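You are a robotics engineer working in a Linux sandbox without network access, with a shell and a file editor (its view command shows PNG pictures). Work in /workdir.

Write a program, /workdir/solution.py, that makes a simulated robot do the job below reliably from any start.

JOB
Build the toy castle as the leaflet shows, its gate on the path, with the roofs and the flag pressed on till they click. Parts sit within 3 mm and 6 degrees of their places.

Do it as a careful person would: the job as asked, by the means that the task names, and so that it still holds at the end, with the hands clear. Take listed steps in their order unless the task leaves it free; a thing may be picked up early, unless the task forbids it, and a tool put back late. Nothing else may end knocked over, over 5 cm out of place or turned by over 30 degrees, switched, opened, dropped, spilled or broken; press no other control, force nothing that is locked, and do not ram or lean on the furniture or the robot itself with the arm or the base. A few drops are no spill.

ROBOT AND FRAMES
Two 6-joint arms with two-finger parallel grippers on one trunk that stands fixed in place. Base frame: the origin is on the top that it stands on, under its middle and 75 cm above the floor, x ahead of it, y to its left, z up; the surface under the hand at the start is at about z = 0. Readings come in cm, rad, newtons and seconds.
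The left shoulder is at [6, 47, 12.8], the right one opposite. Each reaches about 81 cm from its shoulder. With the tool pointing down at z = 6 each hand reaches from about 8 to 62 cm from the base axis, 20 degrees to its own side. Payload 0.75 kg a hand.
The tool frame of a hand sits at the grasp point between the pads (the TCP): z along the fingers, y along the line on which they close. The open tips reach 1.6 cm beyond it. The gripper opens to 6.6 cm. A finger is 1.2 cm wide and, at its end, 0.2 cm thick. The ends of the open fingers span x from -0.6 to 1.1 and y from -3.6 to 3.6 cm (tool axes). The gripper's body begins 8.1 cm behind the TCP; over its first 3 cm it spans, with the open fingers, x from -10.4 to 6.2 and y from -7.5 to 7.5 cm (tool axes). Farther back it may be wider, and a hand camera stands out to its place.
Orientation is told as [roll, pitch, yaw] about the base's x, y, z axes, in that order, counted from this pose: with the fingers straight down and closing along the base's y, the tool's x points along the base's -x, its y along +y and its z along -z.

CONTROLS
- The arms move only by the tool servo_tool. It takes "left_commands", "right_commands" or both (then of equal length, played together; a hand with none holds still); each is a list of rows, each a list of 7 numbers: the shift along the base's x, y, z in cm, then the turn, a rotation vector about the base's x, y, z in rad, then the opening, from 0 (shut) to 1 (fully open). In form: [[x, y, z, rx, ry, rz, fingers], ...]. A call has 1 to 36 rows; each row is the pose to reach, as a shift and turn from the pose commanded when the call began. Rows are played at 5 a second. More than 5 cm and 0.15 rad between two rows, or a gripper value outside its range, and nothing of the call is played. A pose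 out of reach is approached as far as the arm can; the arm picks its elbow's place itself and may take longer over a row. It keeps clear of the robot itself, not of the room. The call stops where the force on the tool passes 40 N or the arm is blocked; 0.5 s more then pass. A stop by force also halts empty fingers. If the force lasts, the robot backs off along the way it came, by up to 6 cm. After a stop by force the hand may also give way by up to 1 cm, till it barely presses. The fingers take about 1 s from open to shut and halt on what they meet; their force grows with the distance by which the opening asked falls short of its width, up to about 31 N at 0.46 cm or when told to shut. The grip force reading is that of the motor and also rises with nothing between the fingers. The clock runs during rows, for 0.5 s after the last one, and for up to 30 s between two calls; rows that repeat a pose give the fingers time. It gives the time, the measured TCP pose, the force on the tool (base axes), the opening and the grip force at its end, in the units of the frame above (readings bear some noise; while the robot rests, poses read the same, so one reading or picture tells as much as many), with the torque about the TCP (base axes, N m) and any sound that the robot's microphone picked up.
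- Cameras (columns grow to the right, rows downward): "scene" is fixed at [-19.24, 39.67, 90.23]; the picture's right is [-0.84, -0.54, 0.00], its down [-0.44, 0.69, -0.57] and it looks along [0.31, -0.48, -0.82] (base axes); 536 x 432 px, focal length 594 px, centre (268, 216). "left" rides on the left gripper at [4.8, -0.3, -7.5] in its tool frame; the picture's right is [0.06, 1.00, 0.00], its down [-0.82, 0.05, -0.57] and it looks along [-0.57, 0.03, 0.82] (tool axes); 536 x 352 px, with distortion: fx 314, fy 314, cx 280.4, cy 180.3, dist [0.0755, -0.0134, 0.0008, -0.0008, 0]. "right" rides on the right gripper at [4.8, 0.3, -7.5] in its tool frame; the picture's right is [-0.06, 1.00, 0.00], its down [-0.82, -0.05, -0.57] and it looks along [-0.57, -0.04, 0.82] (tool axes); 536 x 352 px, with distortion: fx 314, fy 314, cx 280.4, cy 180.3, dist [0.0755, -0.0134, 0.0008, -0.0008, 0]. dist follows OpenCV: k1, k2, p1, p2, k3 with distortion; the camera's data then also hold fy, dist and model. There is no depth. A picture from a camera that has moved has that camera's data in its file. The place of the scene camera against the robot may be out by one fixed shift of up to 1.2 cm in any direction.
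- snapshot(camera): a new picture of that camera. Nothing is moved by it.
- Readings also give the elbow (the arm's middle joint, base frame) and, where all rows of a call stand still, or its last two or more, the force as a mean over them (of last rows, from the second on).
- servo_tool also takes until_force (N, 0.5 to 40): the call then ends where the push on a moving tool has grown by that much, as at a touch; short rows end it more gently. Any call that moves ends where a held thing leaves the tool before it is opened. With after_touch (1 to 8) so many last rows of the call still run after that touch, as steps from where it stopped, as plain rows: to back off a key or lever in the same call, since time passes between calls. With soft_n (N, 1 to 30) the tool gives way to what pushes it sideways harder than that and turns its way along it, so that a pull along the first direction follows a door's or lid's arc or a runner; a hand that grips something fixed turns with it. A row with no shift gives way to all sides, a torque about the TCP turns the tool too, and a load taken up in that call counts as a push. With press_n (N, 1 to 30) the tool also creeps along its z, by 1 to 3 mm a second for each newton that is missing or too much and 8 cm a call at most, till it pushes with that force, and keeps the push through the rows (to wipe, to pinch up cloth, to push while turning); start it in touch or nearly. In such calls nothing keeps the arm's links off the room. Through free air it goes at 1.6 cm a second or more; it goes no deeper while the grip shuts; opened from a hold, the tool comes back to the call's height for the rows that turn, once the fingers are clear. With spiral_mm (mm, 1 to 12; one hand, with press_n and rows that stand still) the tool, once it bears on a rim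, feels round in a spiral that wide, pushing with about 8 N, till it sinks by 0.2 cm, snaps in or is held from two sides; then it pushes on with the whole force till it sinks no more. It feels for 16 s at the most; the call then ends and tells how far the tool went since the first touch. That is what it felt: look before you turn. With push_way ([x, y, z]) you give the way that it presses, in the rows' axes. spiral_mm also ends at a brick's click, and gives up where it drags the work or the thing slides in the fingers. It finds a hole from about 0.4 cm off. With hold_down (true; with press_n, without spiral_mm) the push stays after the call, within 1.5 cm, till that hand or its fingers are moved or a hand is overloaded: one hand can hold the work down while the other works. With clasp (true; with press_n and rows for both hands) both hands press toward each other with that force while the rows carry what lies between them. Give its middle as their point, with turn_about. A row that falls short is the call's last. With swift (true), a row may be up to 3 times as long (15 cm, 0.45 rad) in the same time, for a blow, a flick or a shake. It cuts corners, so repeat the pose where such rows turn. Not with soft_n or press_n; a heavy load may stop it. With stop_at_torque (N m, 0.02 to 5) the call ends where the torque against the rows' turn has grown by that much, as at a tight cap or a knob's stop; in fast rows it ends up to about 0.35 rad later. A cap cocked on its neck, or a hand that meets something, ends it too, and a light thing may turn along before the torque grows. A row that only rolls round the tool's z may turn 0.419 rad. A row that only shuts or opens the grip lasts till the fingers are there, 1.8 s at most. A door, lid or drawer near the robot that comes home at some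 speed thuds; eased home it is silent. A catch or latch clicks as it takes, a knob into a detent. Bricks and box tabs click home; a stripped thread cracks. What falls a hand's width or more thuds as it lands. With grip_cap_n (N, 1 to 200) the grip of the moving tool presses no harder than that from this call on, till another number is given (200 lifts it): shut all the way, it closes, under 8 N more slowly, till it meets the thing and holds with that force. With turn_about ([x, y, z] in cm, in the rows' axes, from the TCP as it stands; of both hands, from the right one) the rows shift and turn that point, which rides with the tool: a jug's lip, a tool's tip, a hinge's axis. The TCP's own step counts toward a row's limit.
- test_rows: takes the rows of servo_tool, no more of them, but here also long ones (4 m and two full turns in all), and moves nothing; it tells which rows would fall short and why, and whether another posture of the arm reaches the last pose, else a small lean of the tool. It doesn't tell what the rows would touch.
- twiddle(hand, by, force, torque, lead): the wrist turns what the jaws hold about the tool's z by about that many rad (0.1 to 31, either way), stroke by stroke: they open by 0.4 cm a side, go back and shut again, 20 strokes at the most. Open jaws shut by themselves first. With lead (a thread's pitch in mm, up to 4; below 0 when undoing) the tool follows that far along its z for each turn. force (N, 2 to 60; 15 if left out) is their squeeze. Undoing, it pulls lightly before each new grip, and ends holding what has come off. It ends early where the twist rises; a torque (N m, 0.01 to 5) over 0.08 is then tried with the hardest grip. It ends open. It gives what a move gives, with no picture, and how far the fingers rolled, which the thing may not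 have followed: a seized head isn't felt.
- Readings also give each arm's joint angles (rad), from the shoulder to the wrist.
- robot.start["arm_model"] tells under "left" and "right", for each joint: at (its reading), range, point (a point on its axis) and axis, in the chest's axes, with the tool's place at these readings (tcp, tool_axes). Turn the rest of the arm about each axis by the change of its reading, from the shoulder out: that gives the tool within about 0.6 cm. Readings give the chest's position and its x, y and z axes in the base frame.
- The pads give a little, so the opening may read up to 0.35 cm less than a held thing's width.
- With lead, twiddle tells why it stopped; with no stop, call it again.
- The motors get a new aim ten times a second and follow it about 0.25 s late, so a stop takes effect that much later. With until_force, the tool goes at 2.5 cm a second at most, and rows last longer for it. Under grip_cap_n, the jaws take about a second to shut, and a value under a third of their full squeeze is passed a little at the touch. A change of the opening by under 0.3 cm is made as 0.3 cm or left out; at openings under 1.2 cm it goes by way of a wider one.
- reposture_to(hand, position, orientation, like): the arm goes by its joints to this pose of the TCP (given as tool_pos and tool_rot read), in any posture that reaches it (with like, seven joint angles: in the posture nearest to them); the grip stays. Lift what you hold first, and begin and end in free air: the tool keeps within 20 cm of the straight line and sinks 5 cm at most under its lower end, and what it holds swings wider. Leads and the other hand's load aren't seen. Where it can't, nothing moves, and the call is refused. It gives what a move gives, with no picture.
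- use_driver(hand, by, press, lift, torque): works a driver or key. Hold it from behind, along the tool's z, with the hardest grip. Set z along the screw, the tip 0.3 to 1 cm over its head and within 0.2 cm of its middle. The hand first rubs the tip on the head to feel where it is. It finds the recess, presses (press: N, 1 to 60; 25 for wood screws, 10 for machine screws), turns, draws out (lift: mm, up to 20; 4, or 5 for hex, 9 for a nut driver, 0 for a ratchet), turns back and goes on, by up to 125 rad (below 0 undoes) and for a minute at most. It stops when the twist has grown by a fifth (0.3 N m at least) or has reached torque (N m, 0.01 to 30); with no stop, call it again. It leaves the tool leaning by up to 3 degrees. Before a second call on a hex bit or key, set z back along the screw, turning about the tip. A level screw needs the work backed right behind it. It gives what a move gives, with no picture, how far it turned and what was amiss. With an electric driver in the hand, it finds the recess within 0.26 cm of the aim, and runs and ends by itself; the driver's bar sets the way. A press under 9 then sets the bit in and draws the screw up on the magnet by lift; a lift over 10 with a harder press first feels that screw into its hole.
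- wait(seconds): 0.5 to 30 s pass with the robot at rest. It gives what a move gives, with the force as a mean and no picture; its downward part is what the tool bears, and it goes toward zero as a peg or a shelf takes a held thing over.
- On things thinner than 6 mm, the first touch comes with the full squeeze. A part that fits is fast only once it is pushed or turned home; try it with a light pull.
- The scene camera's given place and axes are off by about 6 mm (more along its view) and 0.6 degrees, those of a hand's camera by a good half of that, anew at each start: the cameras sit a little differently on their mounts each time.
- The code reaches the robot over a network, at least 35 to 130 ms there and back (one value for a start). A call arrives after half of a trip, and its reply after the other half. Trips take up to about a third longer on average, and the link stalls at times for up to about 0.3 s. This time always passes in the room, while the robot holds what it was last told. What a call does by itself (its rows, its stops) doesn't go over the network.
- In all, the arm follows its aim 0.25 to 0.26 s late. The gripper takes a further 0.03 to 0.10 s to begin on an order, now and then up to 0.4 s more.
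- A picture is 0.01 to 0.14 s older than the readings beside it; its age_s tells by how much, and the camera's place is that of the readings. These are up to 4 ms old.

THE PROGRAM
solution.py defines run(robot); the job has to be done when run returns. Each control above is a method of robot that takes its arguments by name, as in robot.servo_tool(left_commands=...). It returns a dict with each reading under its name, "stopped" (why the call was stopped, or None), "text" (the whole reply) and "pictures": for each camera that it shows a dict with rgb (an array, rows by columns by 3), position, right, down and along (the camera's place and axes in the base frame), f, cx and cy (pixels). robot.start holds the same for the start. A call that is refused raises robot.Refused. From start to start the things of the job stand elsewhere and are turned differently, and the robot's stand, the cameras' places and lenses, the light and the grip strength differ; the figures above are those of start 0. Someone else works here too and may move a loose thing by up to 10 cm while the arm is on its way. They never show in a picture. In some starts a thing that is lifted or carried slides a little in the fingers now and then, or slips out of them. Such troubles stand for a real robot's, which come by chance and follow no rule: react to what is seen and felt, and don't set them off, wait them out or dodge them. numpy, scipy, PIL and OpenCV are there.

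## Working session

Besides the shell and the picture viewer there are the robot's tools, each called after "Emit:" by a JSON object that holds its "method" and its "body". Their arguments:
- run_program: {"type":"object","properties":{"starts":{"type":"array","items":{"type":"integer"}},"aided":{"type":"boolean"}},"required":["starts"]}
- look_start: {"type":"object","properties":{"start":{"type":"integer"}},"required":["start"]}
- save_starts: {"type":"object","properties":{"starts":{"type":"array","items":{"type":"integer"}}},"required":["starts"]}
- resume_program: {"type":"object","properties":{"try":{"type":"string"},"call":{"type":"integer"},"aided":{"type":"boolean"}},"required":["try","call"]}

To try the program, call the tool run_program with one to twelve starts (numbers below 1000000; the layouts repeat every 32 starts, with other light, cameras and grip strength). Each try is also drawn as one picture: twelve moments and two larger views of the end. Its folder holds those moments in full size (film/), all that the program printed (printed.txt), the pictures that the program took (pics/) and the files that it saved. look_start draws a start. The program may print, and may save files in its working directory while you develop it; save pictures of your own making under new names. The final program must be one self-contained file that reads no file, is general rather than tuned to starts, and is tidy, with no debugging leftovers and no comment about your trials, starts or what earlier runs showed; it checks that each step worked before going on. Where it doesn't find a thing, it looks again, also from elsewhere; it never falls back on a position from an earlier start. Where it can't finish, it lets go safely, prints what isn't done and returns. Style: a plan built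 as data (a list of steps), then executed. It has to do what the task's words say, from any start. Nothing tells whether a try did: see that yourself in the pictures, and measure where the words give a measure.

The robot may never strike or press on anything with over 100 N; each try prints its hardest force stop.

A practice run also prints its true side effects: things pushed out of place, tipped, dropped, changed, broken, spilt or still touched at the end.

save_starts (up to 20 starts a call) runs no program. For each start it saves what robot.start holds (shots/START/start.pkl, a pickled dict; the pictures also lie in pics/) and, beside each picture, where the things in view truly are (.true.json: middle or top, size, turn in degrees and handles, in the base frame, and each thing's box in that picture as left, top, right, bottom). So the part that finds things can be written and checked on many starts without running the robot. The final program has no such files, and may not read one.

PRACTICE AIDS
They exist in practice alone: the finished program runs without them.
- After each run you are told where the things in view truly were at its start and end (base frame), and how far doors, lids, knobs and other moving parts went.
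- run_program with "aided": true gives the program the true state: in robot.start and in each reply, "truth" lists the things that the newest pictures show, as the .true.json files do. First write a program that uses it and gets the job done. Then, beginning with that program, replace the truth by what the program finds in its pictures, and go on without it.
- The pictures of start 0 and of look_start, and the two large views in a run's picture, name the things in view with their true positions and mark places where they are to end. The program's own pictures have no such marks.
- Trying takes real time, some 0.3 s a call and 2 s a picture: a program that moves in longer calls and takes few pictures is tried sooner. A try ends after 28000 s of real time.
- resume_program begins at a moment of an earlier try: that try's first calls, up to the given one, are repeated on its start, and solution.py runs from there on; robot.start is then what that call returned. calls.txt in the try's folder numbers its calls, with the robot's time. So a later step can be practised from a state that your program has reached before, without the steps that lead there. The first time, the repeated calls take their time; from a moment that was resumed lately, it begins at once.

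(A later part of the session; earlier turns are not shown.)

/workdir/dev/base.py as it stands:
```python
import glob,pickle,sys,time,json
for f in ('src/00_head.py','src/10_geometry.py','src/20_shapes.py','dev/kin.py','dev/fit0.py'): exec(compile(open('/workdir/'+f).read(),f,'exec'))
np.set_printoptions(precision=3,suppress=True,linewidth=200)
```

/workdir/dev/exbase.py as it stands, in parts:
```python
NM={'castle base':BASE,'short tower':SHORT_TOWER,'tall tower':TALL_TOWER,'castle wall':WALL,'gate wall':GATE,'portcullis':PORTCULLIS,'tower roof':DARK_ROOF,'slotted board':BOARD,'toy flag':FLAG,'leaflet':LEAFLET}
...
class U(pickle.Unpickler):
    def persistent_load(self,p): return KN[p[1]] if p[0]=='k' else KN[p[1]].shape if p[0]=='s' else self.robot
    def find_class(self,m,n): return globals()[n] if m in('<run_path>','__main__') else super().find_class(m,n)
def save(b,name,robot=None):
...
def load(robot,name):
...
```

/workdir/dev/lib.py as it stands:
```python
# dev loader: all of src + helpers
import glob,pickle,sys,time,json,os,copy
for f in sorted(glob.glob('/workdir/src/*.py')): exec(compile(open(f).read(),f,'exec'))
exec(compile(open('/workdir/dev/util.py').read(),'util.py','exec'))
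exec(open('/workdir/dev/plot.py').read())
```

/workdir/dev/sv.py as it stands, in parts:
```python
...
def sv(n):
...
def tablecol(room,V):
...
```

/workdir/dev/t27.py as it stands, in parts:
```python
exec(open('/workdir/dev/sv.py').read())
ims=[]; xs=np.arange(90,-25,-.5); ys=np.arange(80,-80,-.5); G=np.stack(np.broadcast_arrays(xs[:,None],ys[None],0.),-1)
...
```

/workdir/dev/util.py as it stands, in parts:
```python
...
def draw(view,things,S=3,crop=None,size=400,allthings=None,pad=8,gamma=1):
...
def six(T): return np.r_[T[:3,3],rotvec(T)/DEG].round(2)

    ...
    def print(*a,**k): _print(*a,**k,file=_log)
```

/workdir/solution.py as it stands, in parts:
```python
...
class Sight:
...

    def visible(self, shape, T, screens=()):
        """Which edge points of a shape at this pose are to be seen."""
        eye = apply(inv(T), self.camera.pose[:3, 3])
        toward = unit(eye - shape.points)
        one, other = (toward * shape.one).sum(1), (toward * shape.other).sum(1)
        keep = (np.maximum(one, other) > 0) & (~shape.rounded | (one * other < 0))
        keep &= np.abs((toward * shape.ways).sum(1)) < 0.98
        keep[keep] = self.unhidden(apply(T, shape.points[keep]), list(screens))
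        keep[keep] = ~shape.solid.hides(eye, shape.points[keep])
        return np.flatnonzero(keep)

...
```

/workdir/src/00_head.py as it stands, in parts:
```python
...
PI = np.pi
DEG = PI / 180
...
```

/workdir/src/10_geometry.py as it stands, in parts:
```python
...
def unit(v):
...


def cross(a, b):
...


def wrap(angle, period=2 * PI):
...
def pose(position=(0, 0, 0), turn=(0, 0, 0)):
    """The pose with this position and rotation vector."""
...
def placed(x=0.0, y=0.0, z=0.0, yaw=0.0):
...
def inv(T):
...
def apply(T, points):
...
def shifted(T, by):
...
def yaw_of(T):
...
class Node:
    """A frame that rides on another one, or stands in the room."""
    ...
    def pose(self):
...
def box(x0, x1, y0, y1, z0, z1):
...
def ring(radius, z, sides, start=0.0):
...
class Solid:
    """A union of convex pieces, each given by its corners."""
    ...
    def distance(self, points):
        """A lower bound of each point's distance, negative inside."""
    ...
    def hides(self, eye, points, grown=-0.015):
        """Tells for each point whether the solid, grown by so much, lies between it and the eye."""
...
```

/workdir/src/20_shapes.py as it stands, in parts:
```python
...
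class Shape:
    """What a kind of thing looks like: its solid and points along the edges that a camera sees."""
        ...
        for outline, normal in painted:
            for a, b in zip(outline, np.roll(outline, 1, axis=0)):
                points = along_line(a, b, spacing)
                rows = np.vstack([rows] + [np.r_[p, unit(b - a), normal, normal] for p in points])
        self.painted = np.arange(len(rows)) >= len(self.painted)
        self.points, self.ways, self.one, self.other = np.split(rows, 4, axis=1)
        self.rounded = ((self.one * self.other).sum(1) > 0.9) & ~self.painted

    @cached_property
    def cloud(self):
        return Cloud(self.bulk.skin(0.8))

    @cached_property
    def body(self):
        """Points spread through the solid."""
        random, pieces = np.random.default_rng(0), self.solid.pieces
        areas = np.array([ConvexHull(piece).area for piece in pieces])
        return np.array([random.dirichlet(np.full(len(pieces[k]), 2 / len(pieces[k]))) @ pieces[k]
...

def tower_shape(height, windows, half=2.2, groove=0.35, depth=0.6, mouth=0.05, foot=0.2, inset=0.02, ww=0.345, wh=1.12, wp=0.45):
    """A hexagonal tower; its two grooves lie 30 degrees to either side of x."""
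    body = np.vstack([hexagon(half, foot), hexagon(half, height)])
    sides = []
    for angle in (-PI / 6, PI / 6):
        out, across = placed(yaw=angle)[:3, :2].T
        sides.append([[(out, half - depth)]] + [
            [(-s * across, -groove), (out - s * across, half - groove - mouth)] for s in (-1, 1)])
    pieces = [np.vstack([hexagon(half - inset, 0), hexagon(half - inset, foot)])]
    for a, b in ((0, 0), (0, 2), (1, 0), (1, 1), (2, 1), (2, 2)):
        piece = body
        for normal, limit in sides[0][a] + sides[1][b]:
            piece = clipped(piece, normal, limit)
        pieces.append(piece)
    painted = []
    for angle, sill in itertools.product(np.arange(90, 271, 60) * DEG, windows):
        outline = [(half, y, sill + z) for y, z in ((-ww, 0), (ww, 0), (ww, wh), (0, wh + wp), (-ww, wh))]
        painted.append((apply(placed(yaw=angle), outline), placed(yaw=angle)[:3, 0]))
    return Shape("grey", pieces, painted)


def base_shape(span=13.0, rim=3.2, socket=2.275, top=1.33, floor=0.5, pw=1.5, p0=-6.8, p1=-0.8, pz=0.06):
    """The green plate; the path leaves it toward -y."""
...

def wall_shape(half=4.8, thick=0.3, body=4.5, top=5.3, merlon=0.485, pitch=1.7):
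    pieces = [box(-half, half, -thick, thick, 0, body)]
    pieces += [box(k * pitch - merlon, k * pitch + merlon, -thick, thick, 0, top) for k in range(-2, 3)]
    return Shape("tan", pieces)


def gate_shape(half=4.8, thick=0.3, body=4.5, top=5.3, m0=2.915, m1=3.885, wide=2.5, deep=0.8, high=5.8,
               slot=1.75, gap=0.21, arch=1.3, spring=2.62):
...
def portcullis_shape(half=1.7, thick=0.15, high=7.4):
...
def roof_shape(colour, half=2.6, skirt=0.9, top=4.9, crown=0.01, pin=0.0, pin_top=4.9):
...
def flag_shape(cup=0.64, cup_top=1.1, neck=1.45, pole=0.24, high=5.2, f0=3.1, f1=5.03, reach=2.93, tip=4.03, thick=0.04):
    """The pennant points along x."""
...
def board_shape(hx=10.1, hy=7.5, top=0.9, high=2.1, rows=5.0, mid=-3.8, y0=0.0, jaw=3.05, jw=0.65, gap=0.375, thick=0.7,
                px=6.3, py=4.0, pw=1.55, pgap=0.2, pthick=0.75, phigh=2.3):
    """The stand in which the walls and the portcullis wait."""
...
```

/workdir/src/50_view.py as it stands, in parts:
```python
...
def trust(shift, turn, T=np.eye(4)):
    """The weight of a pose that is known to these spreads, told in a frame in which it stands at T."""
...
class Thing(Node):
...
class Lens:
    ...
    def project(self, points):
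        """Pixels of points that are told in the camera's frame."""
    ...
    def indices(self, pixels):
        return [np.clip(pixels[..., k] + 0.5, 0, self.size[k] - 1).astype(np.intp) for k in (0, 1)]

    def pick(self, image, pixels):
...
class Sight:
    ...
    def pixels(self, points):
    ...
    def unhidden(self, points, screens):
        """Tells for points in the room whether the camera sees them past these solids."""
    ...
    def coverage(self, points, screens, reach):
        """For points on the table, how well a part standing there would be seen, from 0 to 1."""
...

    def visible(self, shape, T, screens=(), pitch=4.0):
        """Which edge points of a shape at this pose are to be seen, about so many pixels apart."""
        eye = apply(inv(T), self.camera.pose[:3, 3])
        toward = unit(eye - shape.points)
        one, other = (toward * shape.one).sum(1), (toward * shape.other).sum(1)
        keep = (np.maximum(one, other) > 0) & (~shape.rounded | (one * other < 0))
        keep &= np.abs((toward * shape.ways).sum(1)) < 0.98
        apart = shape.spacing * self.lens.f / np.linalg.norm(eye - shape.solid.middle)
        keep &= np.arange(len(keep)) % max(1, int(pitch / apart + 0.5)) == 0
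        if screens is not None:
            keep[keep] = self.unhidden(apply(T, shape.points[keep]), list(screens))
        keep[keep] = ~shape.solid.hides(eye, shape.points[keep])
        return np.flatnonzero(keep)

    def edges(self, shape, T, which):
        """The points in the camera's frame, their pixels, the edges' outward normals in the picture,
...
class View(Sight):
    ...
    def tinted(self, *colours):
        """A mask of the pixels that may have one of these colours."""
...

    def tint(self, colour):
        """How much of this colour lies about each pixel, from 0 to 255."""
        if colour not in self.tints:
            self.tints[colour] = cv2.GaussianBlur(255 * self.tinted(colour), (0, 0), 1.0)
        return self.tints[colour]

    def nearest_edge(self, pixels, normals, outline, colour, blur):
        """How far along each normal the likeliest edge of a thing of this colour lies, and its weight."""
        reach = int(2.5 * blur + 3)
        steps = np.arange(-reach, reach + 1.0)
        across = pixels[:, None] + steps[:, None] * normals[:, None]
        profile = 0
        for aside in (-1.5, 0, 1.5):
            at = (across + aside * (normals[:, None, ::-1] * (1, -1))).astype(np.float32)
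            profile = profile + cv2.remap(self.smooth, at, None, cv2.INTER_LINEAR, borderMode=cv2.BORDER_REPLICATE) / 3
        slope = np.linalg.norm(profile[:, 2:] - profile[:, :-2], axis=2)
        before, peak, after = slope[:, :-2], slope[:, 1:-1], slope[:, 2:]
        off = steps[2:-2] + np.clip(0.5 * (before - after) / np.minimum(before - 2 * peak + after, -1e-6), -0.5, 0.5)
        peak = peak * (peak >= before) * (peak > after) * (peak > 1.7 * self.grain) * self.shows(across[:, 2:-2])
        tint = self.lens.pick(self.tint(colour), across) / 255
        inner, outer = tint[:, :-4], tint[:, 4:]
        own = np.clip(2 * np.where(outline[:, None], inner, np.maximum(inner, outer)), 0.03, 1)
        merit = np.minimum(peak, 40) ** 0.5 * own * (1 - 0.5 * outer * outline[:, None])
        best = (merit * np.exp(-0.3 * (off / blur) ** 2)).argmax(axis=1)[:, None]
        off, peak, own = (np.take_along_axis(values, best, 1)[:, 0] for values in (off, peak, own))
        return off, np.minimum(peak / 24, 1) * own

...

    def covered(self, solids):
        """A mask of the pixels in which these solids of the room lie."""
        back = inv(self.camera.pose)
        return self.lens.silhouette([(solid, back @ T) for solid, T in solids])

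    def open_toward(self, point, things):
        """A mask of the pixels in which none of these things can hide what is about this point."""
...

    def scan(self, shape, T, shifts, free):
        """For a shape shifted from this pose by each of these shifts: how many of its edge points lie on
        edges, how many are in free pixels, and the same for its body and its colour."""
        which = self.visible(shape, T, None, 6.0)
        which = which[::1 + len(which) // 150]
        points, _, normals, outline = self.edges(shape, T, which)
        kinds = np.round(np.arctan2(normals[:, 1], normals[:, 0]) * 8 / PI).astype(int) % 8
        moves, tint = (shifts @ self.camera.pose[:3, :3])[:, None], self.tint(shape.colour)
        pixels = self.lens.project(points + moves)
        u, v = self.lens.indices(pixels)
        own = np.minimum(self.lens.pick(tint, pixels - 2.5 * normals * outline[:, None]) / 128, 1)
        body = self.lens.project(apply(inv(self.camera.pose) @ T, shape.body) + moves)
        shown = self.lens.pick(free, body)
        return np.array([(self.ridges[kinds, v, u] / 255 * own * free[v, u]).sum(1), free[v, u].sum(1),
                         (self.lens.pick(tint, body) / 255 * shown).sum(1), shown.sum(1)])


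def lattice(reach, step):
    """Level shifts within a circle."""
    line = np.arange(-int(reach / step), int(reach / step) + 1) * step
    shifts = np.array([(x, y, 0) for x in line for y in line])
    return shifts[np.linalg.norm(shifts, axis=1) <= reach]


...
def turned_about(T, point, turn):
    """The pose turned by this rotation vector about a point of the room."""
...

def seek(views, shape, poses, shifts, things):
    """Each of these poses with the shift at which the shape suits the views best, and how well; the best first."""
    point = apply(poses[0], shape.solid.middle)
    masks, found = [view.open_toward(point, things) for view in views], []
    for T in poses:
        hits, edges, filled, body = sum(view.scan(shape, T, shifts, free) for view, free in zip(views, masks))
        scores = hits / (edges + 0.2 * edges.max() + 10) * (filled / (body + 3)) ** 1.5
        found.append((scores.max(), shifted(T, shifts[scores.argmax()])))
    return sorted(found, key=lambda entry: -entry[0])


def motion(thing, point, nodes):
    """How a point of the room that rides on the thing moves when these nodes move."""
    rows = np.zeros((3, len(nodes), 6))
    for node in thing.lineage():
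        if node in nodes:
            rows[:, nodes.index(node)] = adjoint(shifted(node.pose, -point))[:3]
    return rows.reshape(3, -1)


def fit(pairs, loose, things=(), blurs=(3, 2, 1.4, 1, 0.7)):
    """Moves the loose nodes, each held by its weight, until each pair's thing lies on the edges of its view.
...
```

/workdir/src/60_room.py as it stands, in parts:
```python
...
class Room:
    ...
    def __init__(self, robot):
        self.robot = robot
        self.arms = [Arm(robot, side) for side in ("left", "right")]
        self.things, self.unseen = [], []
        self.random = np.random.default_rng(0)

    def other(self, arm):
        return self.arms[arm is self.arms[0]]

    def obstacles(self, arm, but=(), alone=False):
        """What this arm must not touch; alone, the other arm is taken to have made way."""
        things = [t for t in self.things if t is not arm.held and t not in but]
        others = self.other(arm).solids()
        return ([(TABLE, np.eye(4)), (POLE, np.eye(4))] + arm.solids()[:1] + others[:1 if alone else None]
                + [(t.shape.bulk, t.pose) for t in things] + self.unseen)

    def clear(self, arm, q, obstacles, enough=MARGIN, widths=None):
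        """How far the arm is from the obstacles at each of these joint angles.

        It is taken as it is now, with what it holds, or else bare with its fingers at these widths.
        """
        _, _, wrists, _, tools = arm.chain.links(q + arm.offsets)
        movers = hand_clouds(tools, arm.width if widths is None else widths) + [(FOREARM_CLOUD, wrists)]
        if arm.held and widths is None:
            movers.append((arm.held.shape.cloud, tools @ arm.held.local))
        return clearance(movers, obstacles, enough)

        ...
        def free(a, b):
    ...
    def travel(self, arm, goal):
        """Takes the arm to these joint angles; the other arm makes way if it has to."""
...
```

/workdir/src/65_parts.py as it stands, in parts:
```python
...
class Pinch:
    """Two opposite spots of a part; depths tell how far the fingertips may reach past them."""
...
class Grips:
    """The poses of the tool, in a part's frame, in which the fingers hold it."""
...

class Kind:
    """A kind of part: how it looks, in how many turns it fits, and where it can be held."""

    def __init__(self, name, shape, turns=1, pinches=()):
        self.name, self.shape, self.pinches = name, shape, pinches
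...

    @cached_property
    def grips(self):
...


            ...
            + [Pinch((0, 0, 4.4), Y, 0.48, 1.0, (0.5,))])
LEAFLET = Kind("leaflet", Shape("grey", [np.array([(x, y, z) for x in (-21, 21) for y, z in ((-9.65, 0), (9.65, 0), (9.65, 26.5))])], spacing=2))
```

View /workdir/view/a.png

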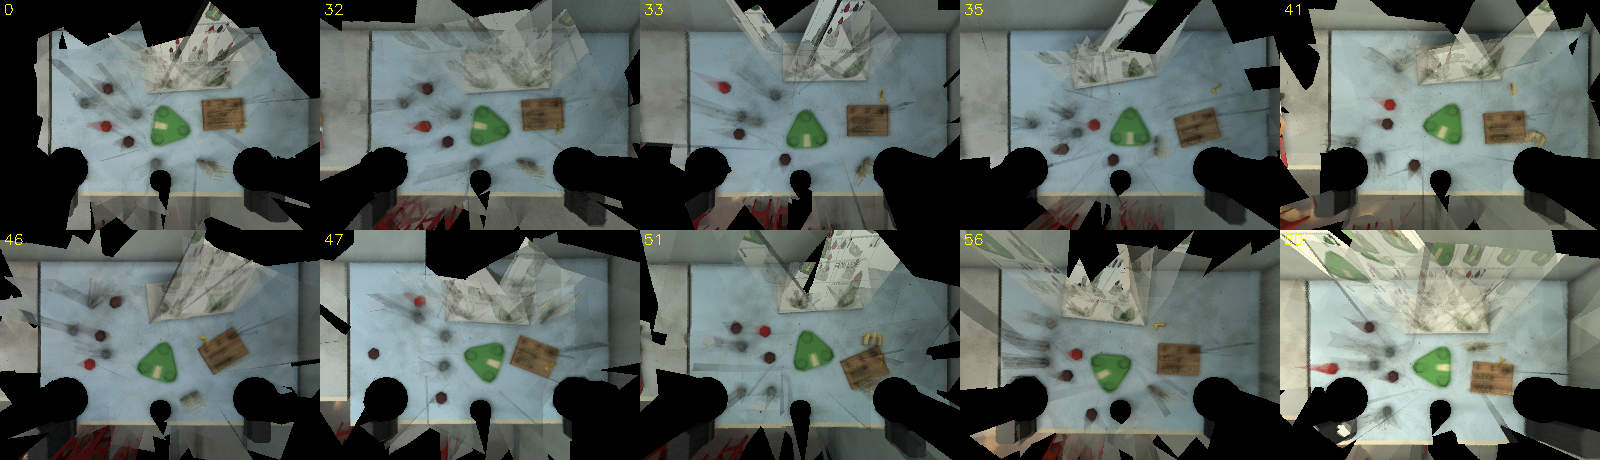

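```bash
cd /workdir
python3 - <<'E'
s=open('src/50_view.py').read()
i=s.index('    @cached_property\n    def ridges'); j=s.index('    def covered(')
s=s[:i]+s[j:]
i=s.index('    def scan(self'); j=s.index('def lattice')
s=s[:i]+'''    def scan(self, shape, T, shifts, free, slack):
        """For a shape shifted from this pose by each of these shifts: how many points of its body have its
        colour and how many are in free pixels; then the same for points just outside that lack it."""
        there, moves = inv(self.camera.pose) @ T, (shifts @ self.camera.pose[:3, :3])[:, None]
        pixel = np.linalg.norm(apply(there, shape.solid.middle)) / self.lens.f
        halo = shape.halo(inv(there)[:3, 3], 1.2 * slack + 2 * pixel)
        body, halo = (self.lens.indices(self.lens.project(apply(there, points) + moves))[::-1]
                      for points in (shape.body, halo))
        away = self.away_from(shape.colour)
        near = np.clip(1 - away[body] / (1 + 2 * slack / pixel), 0, 1)
        return np.array([near * free[body], free[body]]).sum(2), np.array([(away[halo] > 0) * free[halo], free[halo]]).sum(2)


'''+s[j:]
s=s.replace("return [np.clip(pixels[..., k] + 0.5, 0, self.size[k] - 1).astype(np.intp) for k in (0, 1)]","return tuple(np.clip(pixels[..., k] + 0.5, 0, self.size[k] - 1).astype(np.intp) for k in (0, 1))")
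i=s.index('    def tint(self'); j=s.index('    def nearest_edge')
s=s[:i]+'''    def away_from(self, colour):
        """For each pixel, how many pixels off the nearest one of this colour is."""
        if colour not in self.tints:
            self.tints[colour] = np.minimum(cv2.distanceTransform(1 - self.tinted(colour), cv2.DIST_L2, 3), 255).astype(np.uint8)
        return self.tints[colour]

'''+s[j:]
s=s.replace('''        tint = self.lens.pick(self.tint(colour), across) / 255
        inner, outer = tint[:, :-4], tint[:, 4:]
        own = np.clip(2 * np.where(outline[:, None], inner, np.maximum(inner, outer)), 0.03, 1)
        merit = np.minimum(peak, 40) ** 0.5 * own * (1 - 0.5 * outer * outline[:, None])
''','''        away = self.lens.pick(self.away_from(colour), across)
        inner, outer = away[:, :-4], away[:, 4:]
        own = np.array([1.0, 0.6, 0.15, 0.03])[np.minimum(np.where(outline[:, None], inner, np.minimum(inner, outer)), 3)]
        merit = np.minimum(peak, 40) ** 0.5 * own * (1 - 0.5 * (outer == 0) * outline[:, None])
''')
i=s.index('def seek('); j=s.index('def motion(')
s=s[:i]+'''def seek(views, shape, poses, shifts, things, slack):
    """Each of these poses with the shift at which the shape covers its colour best, and how well; the best first."""
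    point = apply(poses[0], shape.solid.middle)
    masks, found = [view.open_toward(point, things) for view in views], []
    for T in poses:
        counts = np.sum([view.scan(shape, T, shifts, free, slack) for view, free in zip(views, masks)], axis=0)
        scores = np.prod([good / (seen + 0.05 * seen.max() + 2) for good, seen in counts], axis=0)
        found.append((scores.max(), shifted(T, shifts[scores.argmax()])))
    return sorted(found, key=lambda entry: -entry[0])


'''+s[j:]
s=s.replace('''        if screens is not None:
            keep[keep] = self.unhidden(apply(T, shape.points[keep]), list(screens))
''','''        keep[keep] = self.unhidden(apply(T, shape.points[keep]), list(screens))
''').replace('''    def visible(self, shape, T, screens=(), pitch=4.0):
        """Which edge points of a shape at this pose are to be seen, about so many pixels apart."""''','''    def visible(self, shape, T, screens=()):
        """Which edge points of a shape at this pose are to be seen, about four pixels apart."""''').replace("int(pitch / apart + 0.5)","int(4 / apart + 0.5)")
open('src/50_view.py','w').write(s)

s=open('src/20_shapes.py').read()
s=s.replace('''

def tower_shape''','''
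    def halo(self, eye, by):
        """Points that lie by so much outside the outline as it is seen from the eye."""
        rays = self.points - eye
        which = np.flatnonzero((rays * self.one).sum(1) * (rays * self.other).sum(1) < 0)
        which = which[::1 + len(which) // 150]
        out = unit(cross(rays[which], self.ways[which]))
        out *= np.sign((out * (self.one + self.other)[which]).sum(1, keepdims=True))
        points = self.points[which] + by * out
        points = points[~self.solid.hides(eye, 3 * points - 2 * eye, min(by / 2, 0.25))]
        return points[::1 + len(points) // 70]


def tower_shape''',1)
s+='''

def leaflet_shape(half=21.0, front=-9.65, back=9.65, high=26.5, thick=0.3):
    """The sheet leans back from the front edge of its foot; it faces -y."""
    sheet = np.array([(x, y + more, z) for x in (-half, half) for y, z in ((front, 0), (back - thick, high))
                      for more in (0, thick)])
    return Shape("grey", [sheet], spacing=1.0, bulk=[np.vstack([sheet, box(-half, half, front, back, 0, 0)])])
'''
open('src/20_shapes.py','w').write(s)
s=open('src/65_parts.py').read()
i=s.index('LEAFLET =')
s=s[:i]+'LEAFLET = Kind("leaflet", leaflet_shape())\n'
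open('src/65_parts.py','w').write(s)
E
cat dev/dims.py
```

```text
import inspect
def dimfit(make,params,obs,iters=4,lens=None,sigs=(1.5,1,.7,.7),fix=None,prior=0.3):
    # obs: list of [view,T,others,lenskey]
    names=list(params); keys=sorted({o[3] for o in obs}) if lens else []
    for it in range(iters):
        S=make(**params); D=[]
        for k in names:
            p=dict(params); p[k]+=2e-4; S2=make(**p)
            if len(S2.points)==len(S.points) and np.abs(S2.points-S.points).max()<2e-3: D.append((S2.points-S.points)/2e-4)
            else:
                dd=cKDTree(np.hstack([S2.points,np.abs(S2.ways)])).query(np.hstack([S.points,np.abs(S.ways)]))[1]; e=S2.points[dd]-S.points
                e-=(e*S.ways).sum(1)[:,None]*S.ways; e[np.linalg.norm(e,axis=1)>2e-3]=0; D.append(e/2e-4)
        N=len(names)+3*len(keys); H=np.zeros((N,N)); b=np.zeros(N); FR=[];RM=[]
        for o in obs:
            v,T,oth=o[:3]; T,fr,n,rms=fit(v,T,S,sigs=sigs,others=oth); o[1]=T
            if fr<0.4: continue
            FR.append(fr);RM.append(rms)
            idx,uv,nn,d,w,ok=match(v,T,S,sigs[-1] if it>1 else 1.5,oth)
            g=jac(v,apply(T,S.points[idx]),nn)@T[:3,:3]; J=np.hstack([g,cross(S.points[idx],g)])
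            K=np.zeros((len(idx),N))
            for j in range(len(names)): K[:,j]=(g*D[j][idx]).sum(1)
            if lens:
                j=len(names)+3*keys.index(o[3]); K[:,j]=(nn*(uv-[v.cx,v.cy])).sum(1)/v.f; K[:,j+1:j+3]=nn
            A=np.linalg.inv(J.T@(J*w[:,None])+1e-3*np.eye(6)); Bm=K.T@(J*w[:,None])
            H+=K.T@(K*w[:,None])-Bm@A@Bm.T; b+=K.T@(w*d)-Bm@A@(J.T@(w*d))
        H+=np.diag([1/prior**2]*len(names)+[1e-3]*(3*len(keys)))
        if fix:
            for c,val in fix:
                a=np.zeros(N)
                for k,x in c.items(): a[names.index(k)]=x
                H+=1e8*np.outer(a,a); b+=1e8*a*(val-sum(params[k]*x for k,x in c.items()))
        x=np.linalg.solve(H,b); sd=np.sqrt(np.diag(np.linalg.inv(H)))*.5
        for j,k in enumerate(names): params[k]+=x[j]
        for o in obs:
            if lens:
                j=len(names)+3*keys.index(o[3]); o[0].f+=x[j]; o[0].cx+=x[j+1]; o[0].cy+=x[j+2]
    print(len(FR),'views frac',np.mean(FR).round(2),'rms',np.mean(RM).round(3),' '.join(f'{k}={params[k]:.3f}({sd[j]:.3f})' for j,k in enumerate(names)))
    for k in keys:
        v=[o[0] for o in obs if o[3]==k][0]; print('  ',k,round(v.f,2),round(v.cx,2),round(v.cy,2),sd[len(names)+3*keys.index(k):][:3])
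    return params
def defaults(fn,skip=()):
    return {k:p.default for k,p in inspect.signature(fn).parameters.items() if isinstance(p.default,float) and k not in skip}
```

```bash
cd /workdir; python3 - <<'E'
s=open('src/65_parts.py').read()
i=s.index('class Kind:')
s=s[:i]+'''def turns(count):
    return [placed(yaw=2 * PI * k / count) for k in range(count)]


class Kind:
    """A kind of thing.

    It is the same in each of its twin turns about z, and looks nearly the same in alike turns, or
    when turned over. It can rest with each of downs pointing down.
    """

    def __init__(self, name, shape, twins=1, alike=1, over=False, downs=(-Z,), pinches=()):
        self.name, self.shape, self.downs, self.pinches = name, shape, downs, pinches
        self.twins = turns(twins)
        flip = turned_about(np.eye(4), shape.solid.high[2] / 2 * Z, PI * X)
        self.alike = [T @ F for F in [np.eye(4), flip][:1 + over] for T in turns(alike)]

    @cached_property
    def grips(self):
        return Grips(self.shape, self.pinches)

    @cached_property
    def rests(self):
        """For each way of resting, the poses that look different, with the middle over the origin."""
        rests = []
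        for down in self.downs:
            T = pose(turn=unit(cross(down, -Z) + 1e-9 * X) * np.arccos(-unit(down)[2]))
            T = shifted(T, -np.r_[apply(T, self.shape.solid.middle)[:2], apply(T, self.shape.solid.corners)[:, 2].min()])
            count = sum(abs((T @ A @ B @ inv(T))[2, 2] - 1) < 1e-6 for A in self.alike for B in self.twins)
            rests.append([turn @ T for turn in turns(30)[:30 // count]])
        return rests


def tower_kind(name, height, windows):
    return Kind(name, tower_shape(height, windows), alike=6, over=True, downs=(-Z, Y), pinches=[
        Pinch((0, 0, z), axis, 4.4, cost + 0.3 * (abs(axis[1]) < 0.9))
        for axis in ring(1, 0, 6, PI / 6)[:3] for z, cost in ((height - 1.6, 0.0), (2.2, 1.0))])


def roof_kind(name, shape):
    return Kind(name, shape, twins=6, downs=(-Z, unit((0, 4.0, 2.5))), pinches=[
        Pinch((0, 0, 0.5), axis, 5.2, 0.0, (0.3, 0.1)) for axis in ring(1, 0, 6, PI / 6)[:3]])


BASE, BOARD = Kind("base", base_shape(), alike=3), Kind("board", board_shape(), alike=2)
LEAFLET = Kind("leaflet", leaflet_shape())
TALL_TOWER, SHORT_TOWER = tower_kind("tall tower", 10.4, [4.3, 7.35]), tower_kind("short tower", 7.8, [4.3])
WALL = Kind("wall", wall_shape(), twins=2, over=True, downs=(Y, -Z), pinches=[
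    *(Pinch((x, 0, 3.7), Y, 0.6, 0.15 * abs(x)) for x in (-3.8, -1.7, 0, 1.7, 3.8)),
    *(Pinch((x, 0, 2.65), Z, 5.3, 0.5, (0.8, 0.15)) for x in (-3.4, 0, 3.4))])
GATE = Kind("gate", gate_shape(), twins=2, downs=(-Z, Y, Z), pinches=[
    *(Pinch((x, 0, 4.8), Y, 1.6, 0.15 * abs(x)) for x in (-1.7, 0, 1.7)),
    *(Pinch((x, 0, 3.5), Y, 0.6, 1.0, (0.5,)) for x in (-4.0, 4.0)),
    *(Pinch((x, 0, 2.9), Z, 5.8, 0.5, (0.6,)) for x in (-1.9, 1.9))])
PORTCULLIS = Kind("portcullis", portcullis_shape(), twins=2, over=True, downs=(Y,), pinches=[
    *(Pinch((0, 0, z), Y, 0.3, cost, (0.6,)) for z, cost in ((6.6, 0.0), (3.6, 1.0))),
    *(Pinch((0, 0, z), X, 3.4, 1.0, (0.6, 0.05)) for z in (6.6, 2.5))])
DARK_ROOF = roof_kind("dark roof", roof_shape("dark", top=4.9, crown=0.09))
RED_ROOF = roof_kind("red roof", roof_shape("red", top=4.2, crown=0.56, pin=0.21))
FLAG = Kind("flag", flag_shape(), downs=((0.08, 1, 0.05), (0.08, -1, 0.05), -Z), pinches=[
    *(Pinch((0, 0, 0.6), axis, 1.3, 0.2, (0.5, 0.3)) for axis in (X, Y)),
    *(Pinch((0, 0, 2.2), axis, 0.48, 0.0, (0.5, 0.25)) for axis in (X, Y)),
    Pinch((0, 0, 4.4), Y, 0.48, 1.0, (0.5,))])
SLOTS = {WALL: [placed(-3.8, y, 0.9) for y in (-5.0, 0.0, 5.0)], PORTCULLIS: [placed(6.3, 4.0, 0.9)]}
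'''
open('src/65_parts.py','w').write(s)
E
cat > src/78_finder.py <<'E'


# ---------------------------------------------------------------- finding things

WIDE_FIT = (6, 4, 3, 2, 1.4, 1, 0.7)
FLOORS = ("table", "brown", "green")
GOOD, FAIR = 0.62, 0.4


def resting(thing, shift=0.5, lift=0.15, tilt=0.02):
    """How well the pose of a thing is known that rests on something level."""
    middle = apply(thing.pose, thing.shape.solid.middle)
    return trust((shift, shift, lift), (tilt, tilt, 0.15), shifted(thing.pose, -middle))


def merit(views, thing, matches, things):
    """How well a thing's edges and colour agree with the views, from 0 to 1."""
    (cover, _), = seek(views, thing.shape, [thing.pose], np.zeros((1, 3)), [t for t in things if t is not thing], 0.1)
    return np.sqrt(cover * sum(m.hits for m in matches) / (sum(m.count for m in matches) + 10))


def settle(views, thing, things, weight, blurs=WIDE_FIT):
    """Lays a thing on the edges of the views; gives its merit."""
    hands = {Node(view.hand.local): view for view in views}
    matches = fit([(view, thing) for view in views], {thing: weight, **{v.hand: trust(0.1, 0.003) for v in views}},
                  things, blurs)[0]
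    result = merit(views, thing, matches, things)
    for kept, view in hands.items():
        view.hand.local = kept.local
    return result


def recognise(views, kind, poses, shifts, things, slack, free=(0.15, 0.02)):
    """The thing of this kind that suits the views best, begun from these poses with these shifts, and its merit."""
    best = (0.0, None)
    for cover, T in seek(views, kind.shape, poses, shifts, things, slack)[:2]:
        if cover > 0.3 and best[0] < 0.85:
            first = Thing(kind, T)
            settle(views, first, things, resting(first, 2 * slack + 0.3, *free), (10, 8) * (slack > 0.5) + WIDE_FIT[:-2])
            for thing in (Thing(kind, first.pose @ alike) for alike in kind.alike):
                best = max(best, (settle(views, thing, things, resting(thing, 0.5, *free), (2, 1.4, 0.7)), thing),
                           key=lambda entry: entry[0])
    return best


class Finder:
    """Looks over the table and finds the things on it."""

    def __init__(self, room):
        self.room, self.views = room, []

    def look(self, arm, q):
        self.room.travel(arm, q)
        self.views.append(self.room.look(arm))
        return self.views[-1]

    def screens(self):
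        return [(thing.shape.bulk, thing.pose) for thing in self.room.things if thing.shape.hides]

    def best_views(self, point, count=4):
        """The views that show this point of the table best, with how well each does."""
        ranked = [(view.coverage(point[None] * (1, 1, 0), self.screens(), 28)[0], view) for view in self.views]
        return [entry for entry in sorted(ranked, key=lambda entry: -entry[0])[:count] if entry[0] > 0.01]

    def lead(self, shape, duds):
        """The spot of the table at which the views agree best on a patch of a shape's colour that is not explained."""
        points = self.room.floor(0.5) + Z
        known = [(t.shape.solid, t.pose) for t in self.room.things if t.shape.colour == shape.colour or t.kind is LEAFLET]
        known += [(PATH, t.pose) for t in self.room.things if t.kind is BASE and shape.colour == "tan"]
        votes, voters = np.zeros((2, *points.shape[:2]))
        for view in self.views:
            unknown = view.valid & ~cv2.dilate(view.covered(known + view.screens), np.ones((11, 11), np.uint8))
            away = cv2.distanceTransform(1 - (view.tinted(shape.colour) & unknown), cv2.DIST_L2, 3)
            seen = apply(inv(view.camera.pose), points)
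            at = view.lens.indices(view.lens.project(seen))[::-1]
            weight = unknown[at] * (seen[..., 2] > 5) / (1 + (seen ** 2).sum(-1) / 1000)
            yes = away[at] * seen[..., 2] < 0.6 * view.lens.f
            no = ~yes & (view.tinted(*FLOORS)[at] > 0)
            votes, voters = votes + weight * (yes - 1.5 * no), voters + weight * (yes | no)
        votes = np.maximum(votes, 0) / (voters + 0.5) * self.room.usable_floor(points)
        votes = cv2.GaussianBlur(votes, (0, 0), shape.solid.radius * 0.7)
        for dud in duds:
            votes[np.linalg.norm(points - dud, axis=-1) < shape.solid.radius + 1] = 0
        return points.reshape(-1, 3)[votes.argmax()] * (1, 1, 0) if votes.max() > 0.04 else None

    def identify(self, kinds, point):
        """The thing of one of these kinds that lies about this point of the table, and its merit."""
        views, things = [view for _, view in self.best_views(point)], self.room.things
        best, size = (0.0, None), max(kind.shape.solid.radius for kind in kinds)
        step = 0.3 if size < 8 else 0.6
        floors = [0.0] + [height for t in things for kind, height in ((BOARD, 0.9), (BASE, 1.33))
                          if t.kind is kind and t.shape.bulk.distance(apply(inv(t.pose), [point]))[0] < 3]
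        for way in range(3):
            for kind, height in itertools.product(kinds, floors):
                if way < len(kind.rests) and views:
                    poses = [shifted(T, point + height * Z) for T in kind.rests[way]]
                    free = (0.6, 0.2) if len(floors) > 1 or kind is FLAG else (0.15, 0.02)
                    best = max(best, recognise(views, kind, poses, lattice(10 * step, step), things, step / 2, free),
                               key=lambda entry: entry[0])
            if best[0] > 0.85:
                break
        return best
E
python3 - <<'E'
s=open('/workdir/src/60_room.py').read()
s=s.replace('''        self.things, self.unseen = [], []
        self.random = np.random.default_rng(0)
''','''        self.things, self.unseen = [], []
        self.random = np.random.default_rng(0)
        self.bound(60.0, -57.0, 54.0)

    def bound(self, far, right, left):
        """Sets the table's edges. Walls stand at the far and the right one, and another table at the left."""
        self.edges = (far, right, left)
        self.walls = [(Solid([corners]), np.eye(4)) for corners in (
            box(far, 200, -200, 200, -50, 200), box(-200, 200, -200, right, -50, 200), box(-200, 200, left + 16, 200, -50, 200))]

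    def floor(self, step):
        """A grid of points over the table."""
        far, right, left = self.edges
        return np.stack(np.broadcast_arrays(np.arange(far - 80, far, step)[:, None], np.arange(right, left, step), 0.0), axis=-1)

    def usable_floor(self, points):
        """Tells for points of the table whether a part may lie there and be reached."""
        far, right, left = self.edges
        x, y = points[..., 0], points[..., 1]
        shoulder = np.min([np.linalg.norm(points[..., :2] - arm.chain.root[:2, 3], axis=-1) for arm in self.arms], axis=0)
        return ((11.5 < shoulder) & (shoulder < 66) & (np.hypot(x, y) > 6) & (max(far - 78, -8) < x) & (x < far - 2)
                & (right + 2 < y) & (y < left - 1.5))
''')
s=s.replace("+ [(t.shape.bulk, t.pose) for t in things] + self.unseen)","+ [(t.shape.bulk, t.pose) for t in things] + self.walls + self.unseen)")
open('/workdir/src/60_room.py','w').write(s)
s=open('/workdir/src/20_shapes.py').read()
s=s.replace('''def wall_shape(''','''PATH = Solid([box(-1.5, 1.5, -6.8, -0.8, 1.3, 1.4)])


def wall_shape(''')
open('/workdir/src/20_shapes.py','w').write(s)
E
cat > dev/t28.py <<'E'
exec(open('/workdir/dev/sv.py').read())
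EDG={0:(74.5,-74,54),32:(75,-74,54),33:(74.5,-73,55),35:(75,-73.5,55),41:(75,-73.5,54.5),46:(74.5,-69,59.5),47:(76,-63.5,65),51:(73.5,-73.5,55),56:(70.5,-69,59.5),60:(65,-63.5,65.5)}
def terr(t,TR):
    c=apply(t.pose,t.shape.solid.middle); u=min([u for u in TR if NM.get(u['name']) is (DARK_ROOF if t.kind is RED_ROOF else t.kind)] or [dict(centre=[0,0,0],yaw=0,tilt=-1)],key=lambda u:np.linalg.norm(c-u['centre']))
    return f"{(c-u['centre']).round(1)} yaw {wrap(yaw_of(t.pose)/DEG-u['yaw'],360/len(t.kind.twins)):.0f} tilt {np.arccos(t.pose[2,2])/DEG:.0f}/{u['tilt']}"
if __name__=='__main__':
  for n in map(int,sys.argv[1:]):
    room,V,S,TR=sv(n); tablecol(room,V); room.bound(*EDG[n]); F=Finder(room); F.views=V; room.things=[]; print('==',n)
    def rep(m,t,t0): print(f'  {m:.2f}',t and t.kind.name,t and terr(t,TR),f'{time.time()-t0:.1f}s')
    t0=time.time(); vs=[v for v in V if v.tag in('first','cal40')]
    r=[recognise(vs,LEAFLET,[placed(55,y,0,-PI/2+a) for a in np.arange(-4,5)*.08],lattice(14,1.2),[],.7) for y in (-12,8)]
    m,t=max(r,key=lambda e:e[0]); rep(m,t,t0); room.things.append(t)
    for kinds in ([BASE],[BOARD],[TALL_TOWER,SHORT_TOWER,SHORT_TOWER],[RED_ROOF],[DARK_ROOF]*2,[WALL,WALL],[PORTCULLIS],[GATE],[FLAG]):
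        duds=[]
        if kinds[0] in SLOTS:
            B=[t for t in room.things if t.kind is BOARD][0]
            for T in SLOTS[kinds[0]]:
                t0=time.time(); T=B.pose@T; vs=[v for _,v in F.best_views(T[:3,3])]; m,t=recognise(vs,kinds[0],[T],lattice(1,.2),room.things,.15); rep(m,t,t0)
                if m>FAIR: room.things.append(t); print('      on board',six(inv(B.pose)@t.pose))
            continue
        while kinds and len(duds)<3:
            t0=time.time(); p=F.lead(kinds[0].shape,duds)
            if p is None: print('  no lead',kinds[0].name); break
            m,t=F.identify(list(dict.fromkeys(kinds)),p); rep(m,t,t0)
            if m>FAIR: room.things.append(t); kinds.remove(t.kind)
            else: duds.append(p); print('     dud',p)
    save((room,V,S,TR),f'dev/found{n}.pkl',1)
E
python3 dev/t28.py 0 33
```

```text
== 0
  0.54 leaflet [-0.3  0.   0.3] yaw -0 tilt 2/0 0.9s
  0.87 base [-0.7 -0.4 -0.1] yaw -0 tilt 0/0 0.8s
  0.69 board [-1.  -0.3  0. ] yaw 0 tilt 0/0 0.7s
  0.87 short tower [-0.6 -0.4 -0. ] yaw -0 tilt 0/0 1.9s
  0.87 tall tower [-0.7 -0.3  0. ] yaw -60 tilt 0/0 2.4s
  0.88 short tower [-0.3 -0.5  0.2] yaw -0 tilt 1/0 0.7s
  0.84 red roof [-0.4 -0.5  0.1] yaw -0 tilt 0/0 0.8s
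  0.81 dark roof [-0.4 -0.3  0. ] yaw -1 tilt 0/0 0.9s
  0.86 dark roof [-0.4 -0.6  0.1] yaw -0 tilt 0/0 0.5s
  0.80 wall [-0.8 -0.3  0.1] yaw 0 tilt 0/0 0.2s
      on board [-3.97 -4.81  0.93  0.16 -0.4   0.03]
  0.75 wall [-1.  -0.4  0.1] yaw -0 tilt 0/0 0.2s
      on board [-3.87  0.04  0.94 -0.24 -0.25 -0.16]
  0.00 None None 0.1s
  0.60 portcullis [-1.1 -0.6  0.1] yaw 1 tilt 1/2 0.2s
      on board [6.63 3.81 0.92 0.7  0.02 1.11]
  0.28 gate [ 16.4 -13.7  -0.6] yaw 17 tilt 9/0 2.9s
     dud [ 26. -39.   0.]
  0.88 gate [-0.8 -0.3 -0. ] yaw -0 tilt 0/0 0.6s
  0.79 flag [-1.  -0.3  0.3] yaw -1 tilt 105/104 2.7s
== 33
  0.43 leaflet [-0.1  0.2  0.2] yaw -0 tilt 2/0 0.8s
  0.87 base [-0.4  0.1 -0.1] yaw 0 tilt 0/0 1.0s
  0.49 board [-0.2  0.1 -0.1] yaw 179 tilt 0/0 0.8s
  0.87 tall tower [-0.4  0.1 -0.2] yaw -1 tilt 0/0 1.8s
  0.87 short tower [-0.4  0.1 -0.1] yaw -0 tilt 0/0 0.8s
  0.84 short tower [-0.3  0.2 -0.1] yaw 0 tilt 0/0 2.8s
  0.87 red roof [-0.3  0.2 -0.2] yaw -0 tilt 0/0 0.4s
  0.80 dark roof [-0.5  0.2  0. ] yaw -1 tilt 0/0 0.8s
  0.85 dark roof [-0.3  0.1 -0.1] yaw 0 tilt 0/0 0.9s
  0.00 None None 0.1s
  0.00 None None 0.1s
  0.00 None None 0.2s
  0.00 None None 0.1s
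  0.88 gate [-0.4  0.   0. ] yaw -0 tilt 1/0 0.6s
  0.82 flag [-0.6  0.1 -0.1] yaw -0 tilt 95/96 1.4s
```

```bash
cd /workdir; cat > dev/t29.py <<'E'
exec(open('/workdir/dev/sv.py').read())
room,V,S,TR=load(None,'dev/found0.pkl') if 0 else (None,)*4
class U2(U): robot=None
room,V,S,TR=load(None,'dev/found0.pkl'); F=Finder(room); F.views=V
t=[t for t in room.things if t.kind is TALL_TOWER][0]; vs=[v for _,v in F.best_views(t.pose[:3,3])]
oth=[u for u in room.things if u is not t]
for A in t.kind.alike:
    u=Thing(t.kind,t.pose@A); m,_=fit([(v,u) for v in vs],{u:resting(u)},oth,(2,1.4,.7)); print(six(A)[3:],[(x.hits,x.count) for x in m],sum(x.hits for x in m),sum(x.count-x.hits for x in m))
ims=[draw(v,[t],4,[t],400,room.things) for v in vs]
B=[t for t in room.things if t.kind is BOARD][0]
ims+=[draw(v,[B],4,[B],400,room.things) for _,v in F.best_views(B.pose[:3,3])]
ims2=[draw(v,[B],4,[B],800,room.things,gamma=.7) for v in V if v.tag in('portcullis','toy flag')]
cv2.imwrite('view/a.png',np.vstack([np.hstack(ims[:4]),np.hstack(ims2)]))
E
python3 dev/t29.py
```

```text
Traceback (most recent call last):
  File "/workdir/dev/t29.py", line 4, in <module>
    room,V,S,TR=load(None,'dev/found0.pkl'); F=Finder(room); F.views=V
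                ~~~~^^^^^^^^^^^^^^^^^^^^^^^
  File "<string>", line 55, in load
TypeError: __setstate__() argument 1 must be sequence of length 4, not 5
```

View /workdir/view/a.png

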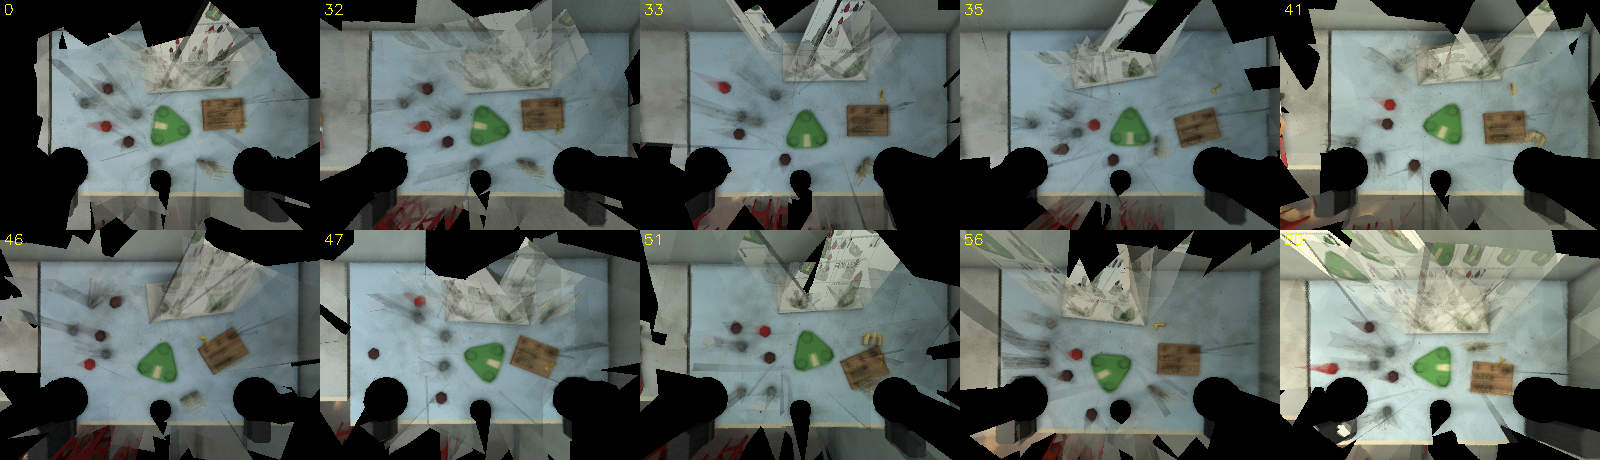

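```bash
cd /workdir; sed -i "s/pkl',1)/pkl',object())/" dev/t28.py; python3 dev/t28.py 0 >/dev/null; python3 dev/t29.py
```

```text
[0. 0. 0.] [(207, 214), (117, 162), (78, 104)] 402 78
[ 0.  0. 60.] [(182, 187), (117, 162), (71, 93)] 370 72
[  0.   0. 120.] [(180, 189), (130, 190), (74, 93)] 384 88
[  0.   0. 180.] [(198, 251), (149, 288), (86, 129)] 433 235
[   0.    0. -120.] [(174, 276), (165, 304), (104, 168)] 443 305
[  0.   0. -60.] [(172, 234), (140, 196), (102, 143)] 414 159
[180.   0.   0.] [(183, 215), (100, 164), (62, 104)] 345 138
[155.88  90.     0.  ] [(160, 190), (99, 164), (62, 94)] 321 127
[ 90.   155.88   0.  ] [(162, 189), (107, 186), (60, 95)] 329 141
[  0. 180.   0.] [(191, 253), (132, 291), (73, 123)] 396 271
[  90.   -155.88   -0.  ] [(188, 283), (150, 299), (93, 159)] 431 310
[155.88 -90.    -0.  ] [(169, 236), (125, 194), (86, 139)] 380 189Traceback (most recent call last):
  File "/workdir/dev/t29.py", line 13, in <module>
    cv2.imwrite('view/a.png',np.vstack([np.hstack(ims[:4]),np.hstack(ims2)]))
                                                           ~~~~~~~~~^^^^^^
    return _nx.concatenate(arrs, 1, dtype=dtype, casting=casting)
           ~~~~~~~~~~~~~~~^^^^^^^^^^^^^^^^^^^^^^^^^^^^^^^^^^^^^^^
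ValueError: need at least one array to concatenate
```

View /workdir/view/a.png

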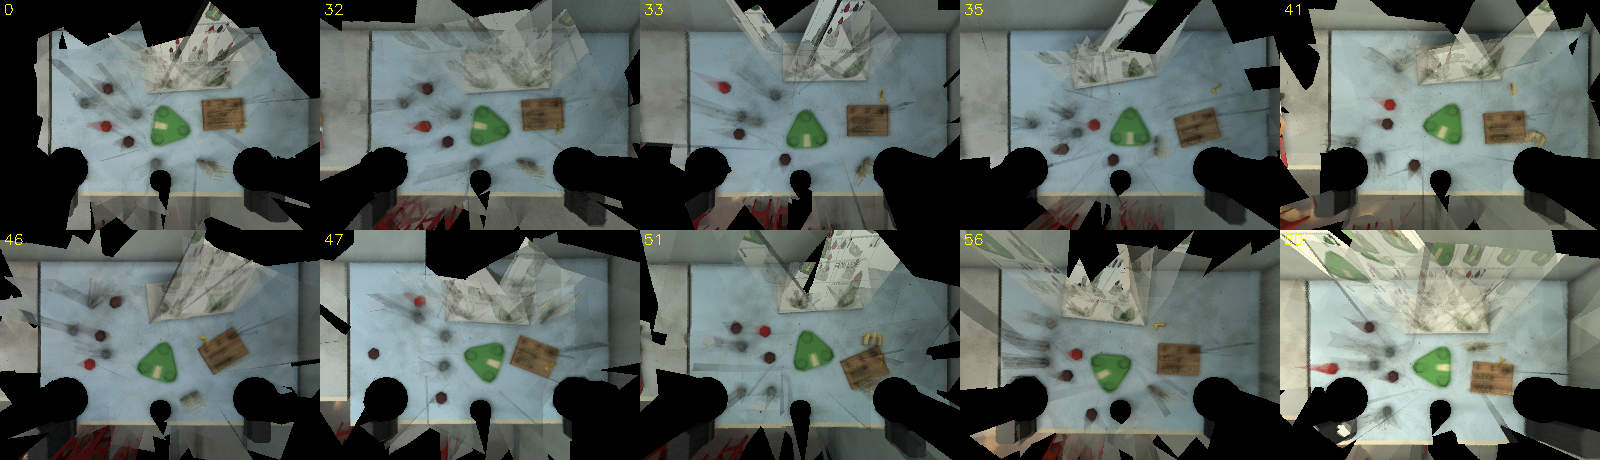

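```bash
cd /workdir; rm view/a.png; python3 - <<'E'
s=open('dev/t29.py').read()
s=s[:s.index('for A in')]+'''ims=[draw(v,[t],4,[t],400,room.things) for v in vs[:3]]+[draw(vs[0],[Thing(t.kind,t.pose@t.kind.alike[1])],4,None,400)[:0]]
u=Thing(t.kind,t.pose@t.kind.alike[1]); ims[3]=draw(vs[0],[u],4,[u],400)
room,V,S,TR=load(None,'dev/found33.pkl');F=Finder(room); F.views=V
B=[t for t in room.things if t.kind is BOARD][0]; B.local=B.local@placed(yaw=PI)
ims2=[draw(v,[B],4,[B],800,room.things,gamma=.7) for _,v in F.best_views(B.pose[:3,3])[:2]]
cv2.imwrite('view/a.png',np.vstack([np.hstack(ims[:4]),np.hstack(ims2)]))
'''
open('dev/t29.py','w').write(s)
E
python3 dev/t28.py 33 >/dev/null; python3 dev/t29.py
```

```text
(no output)
```

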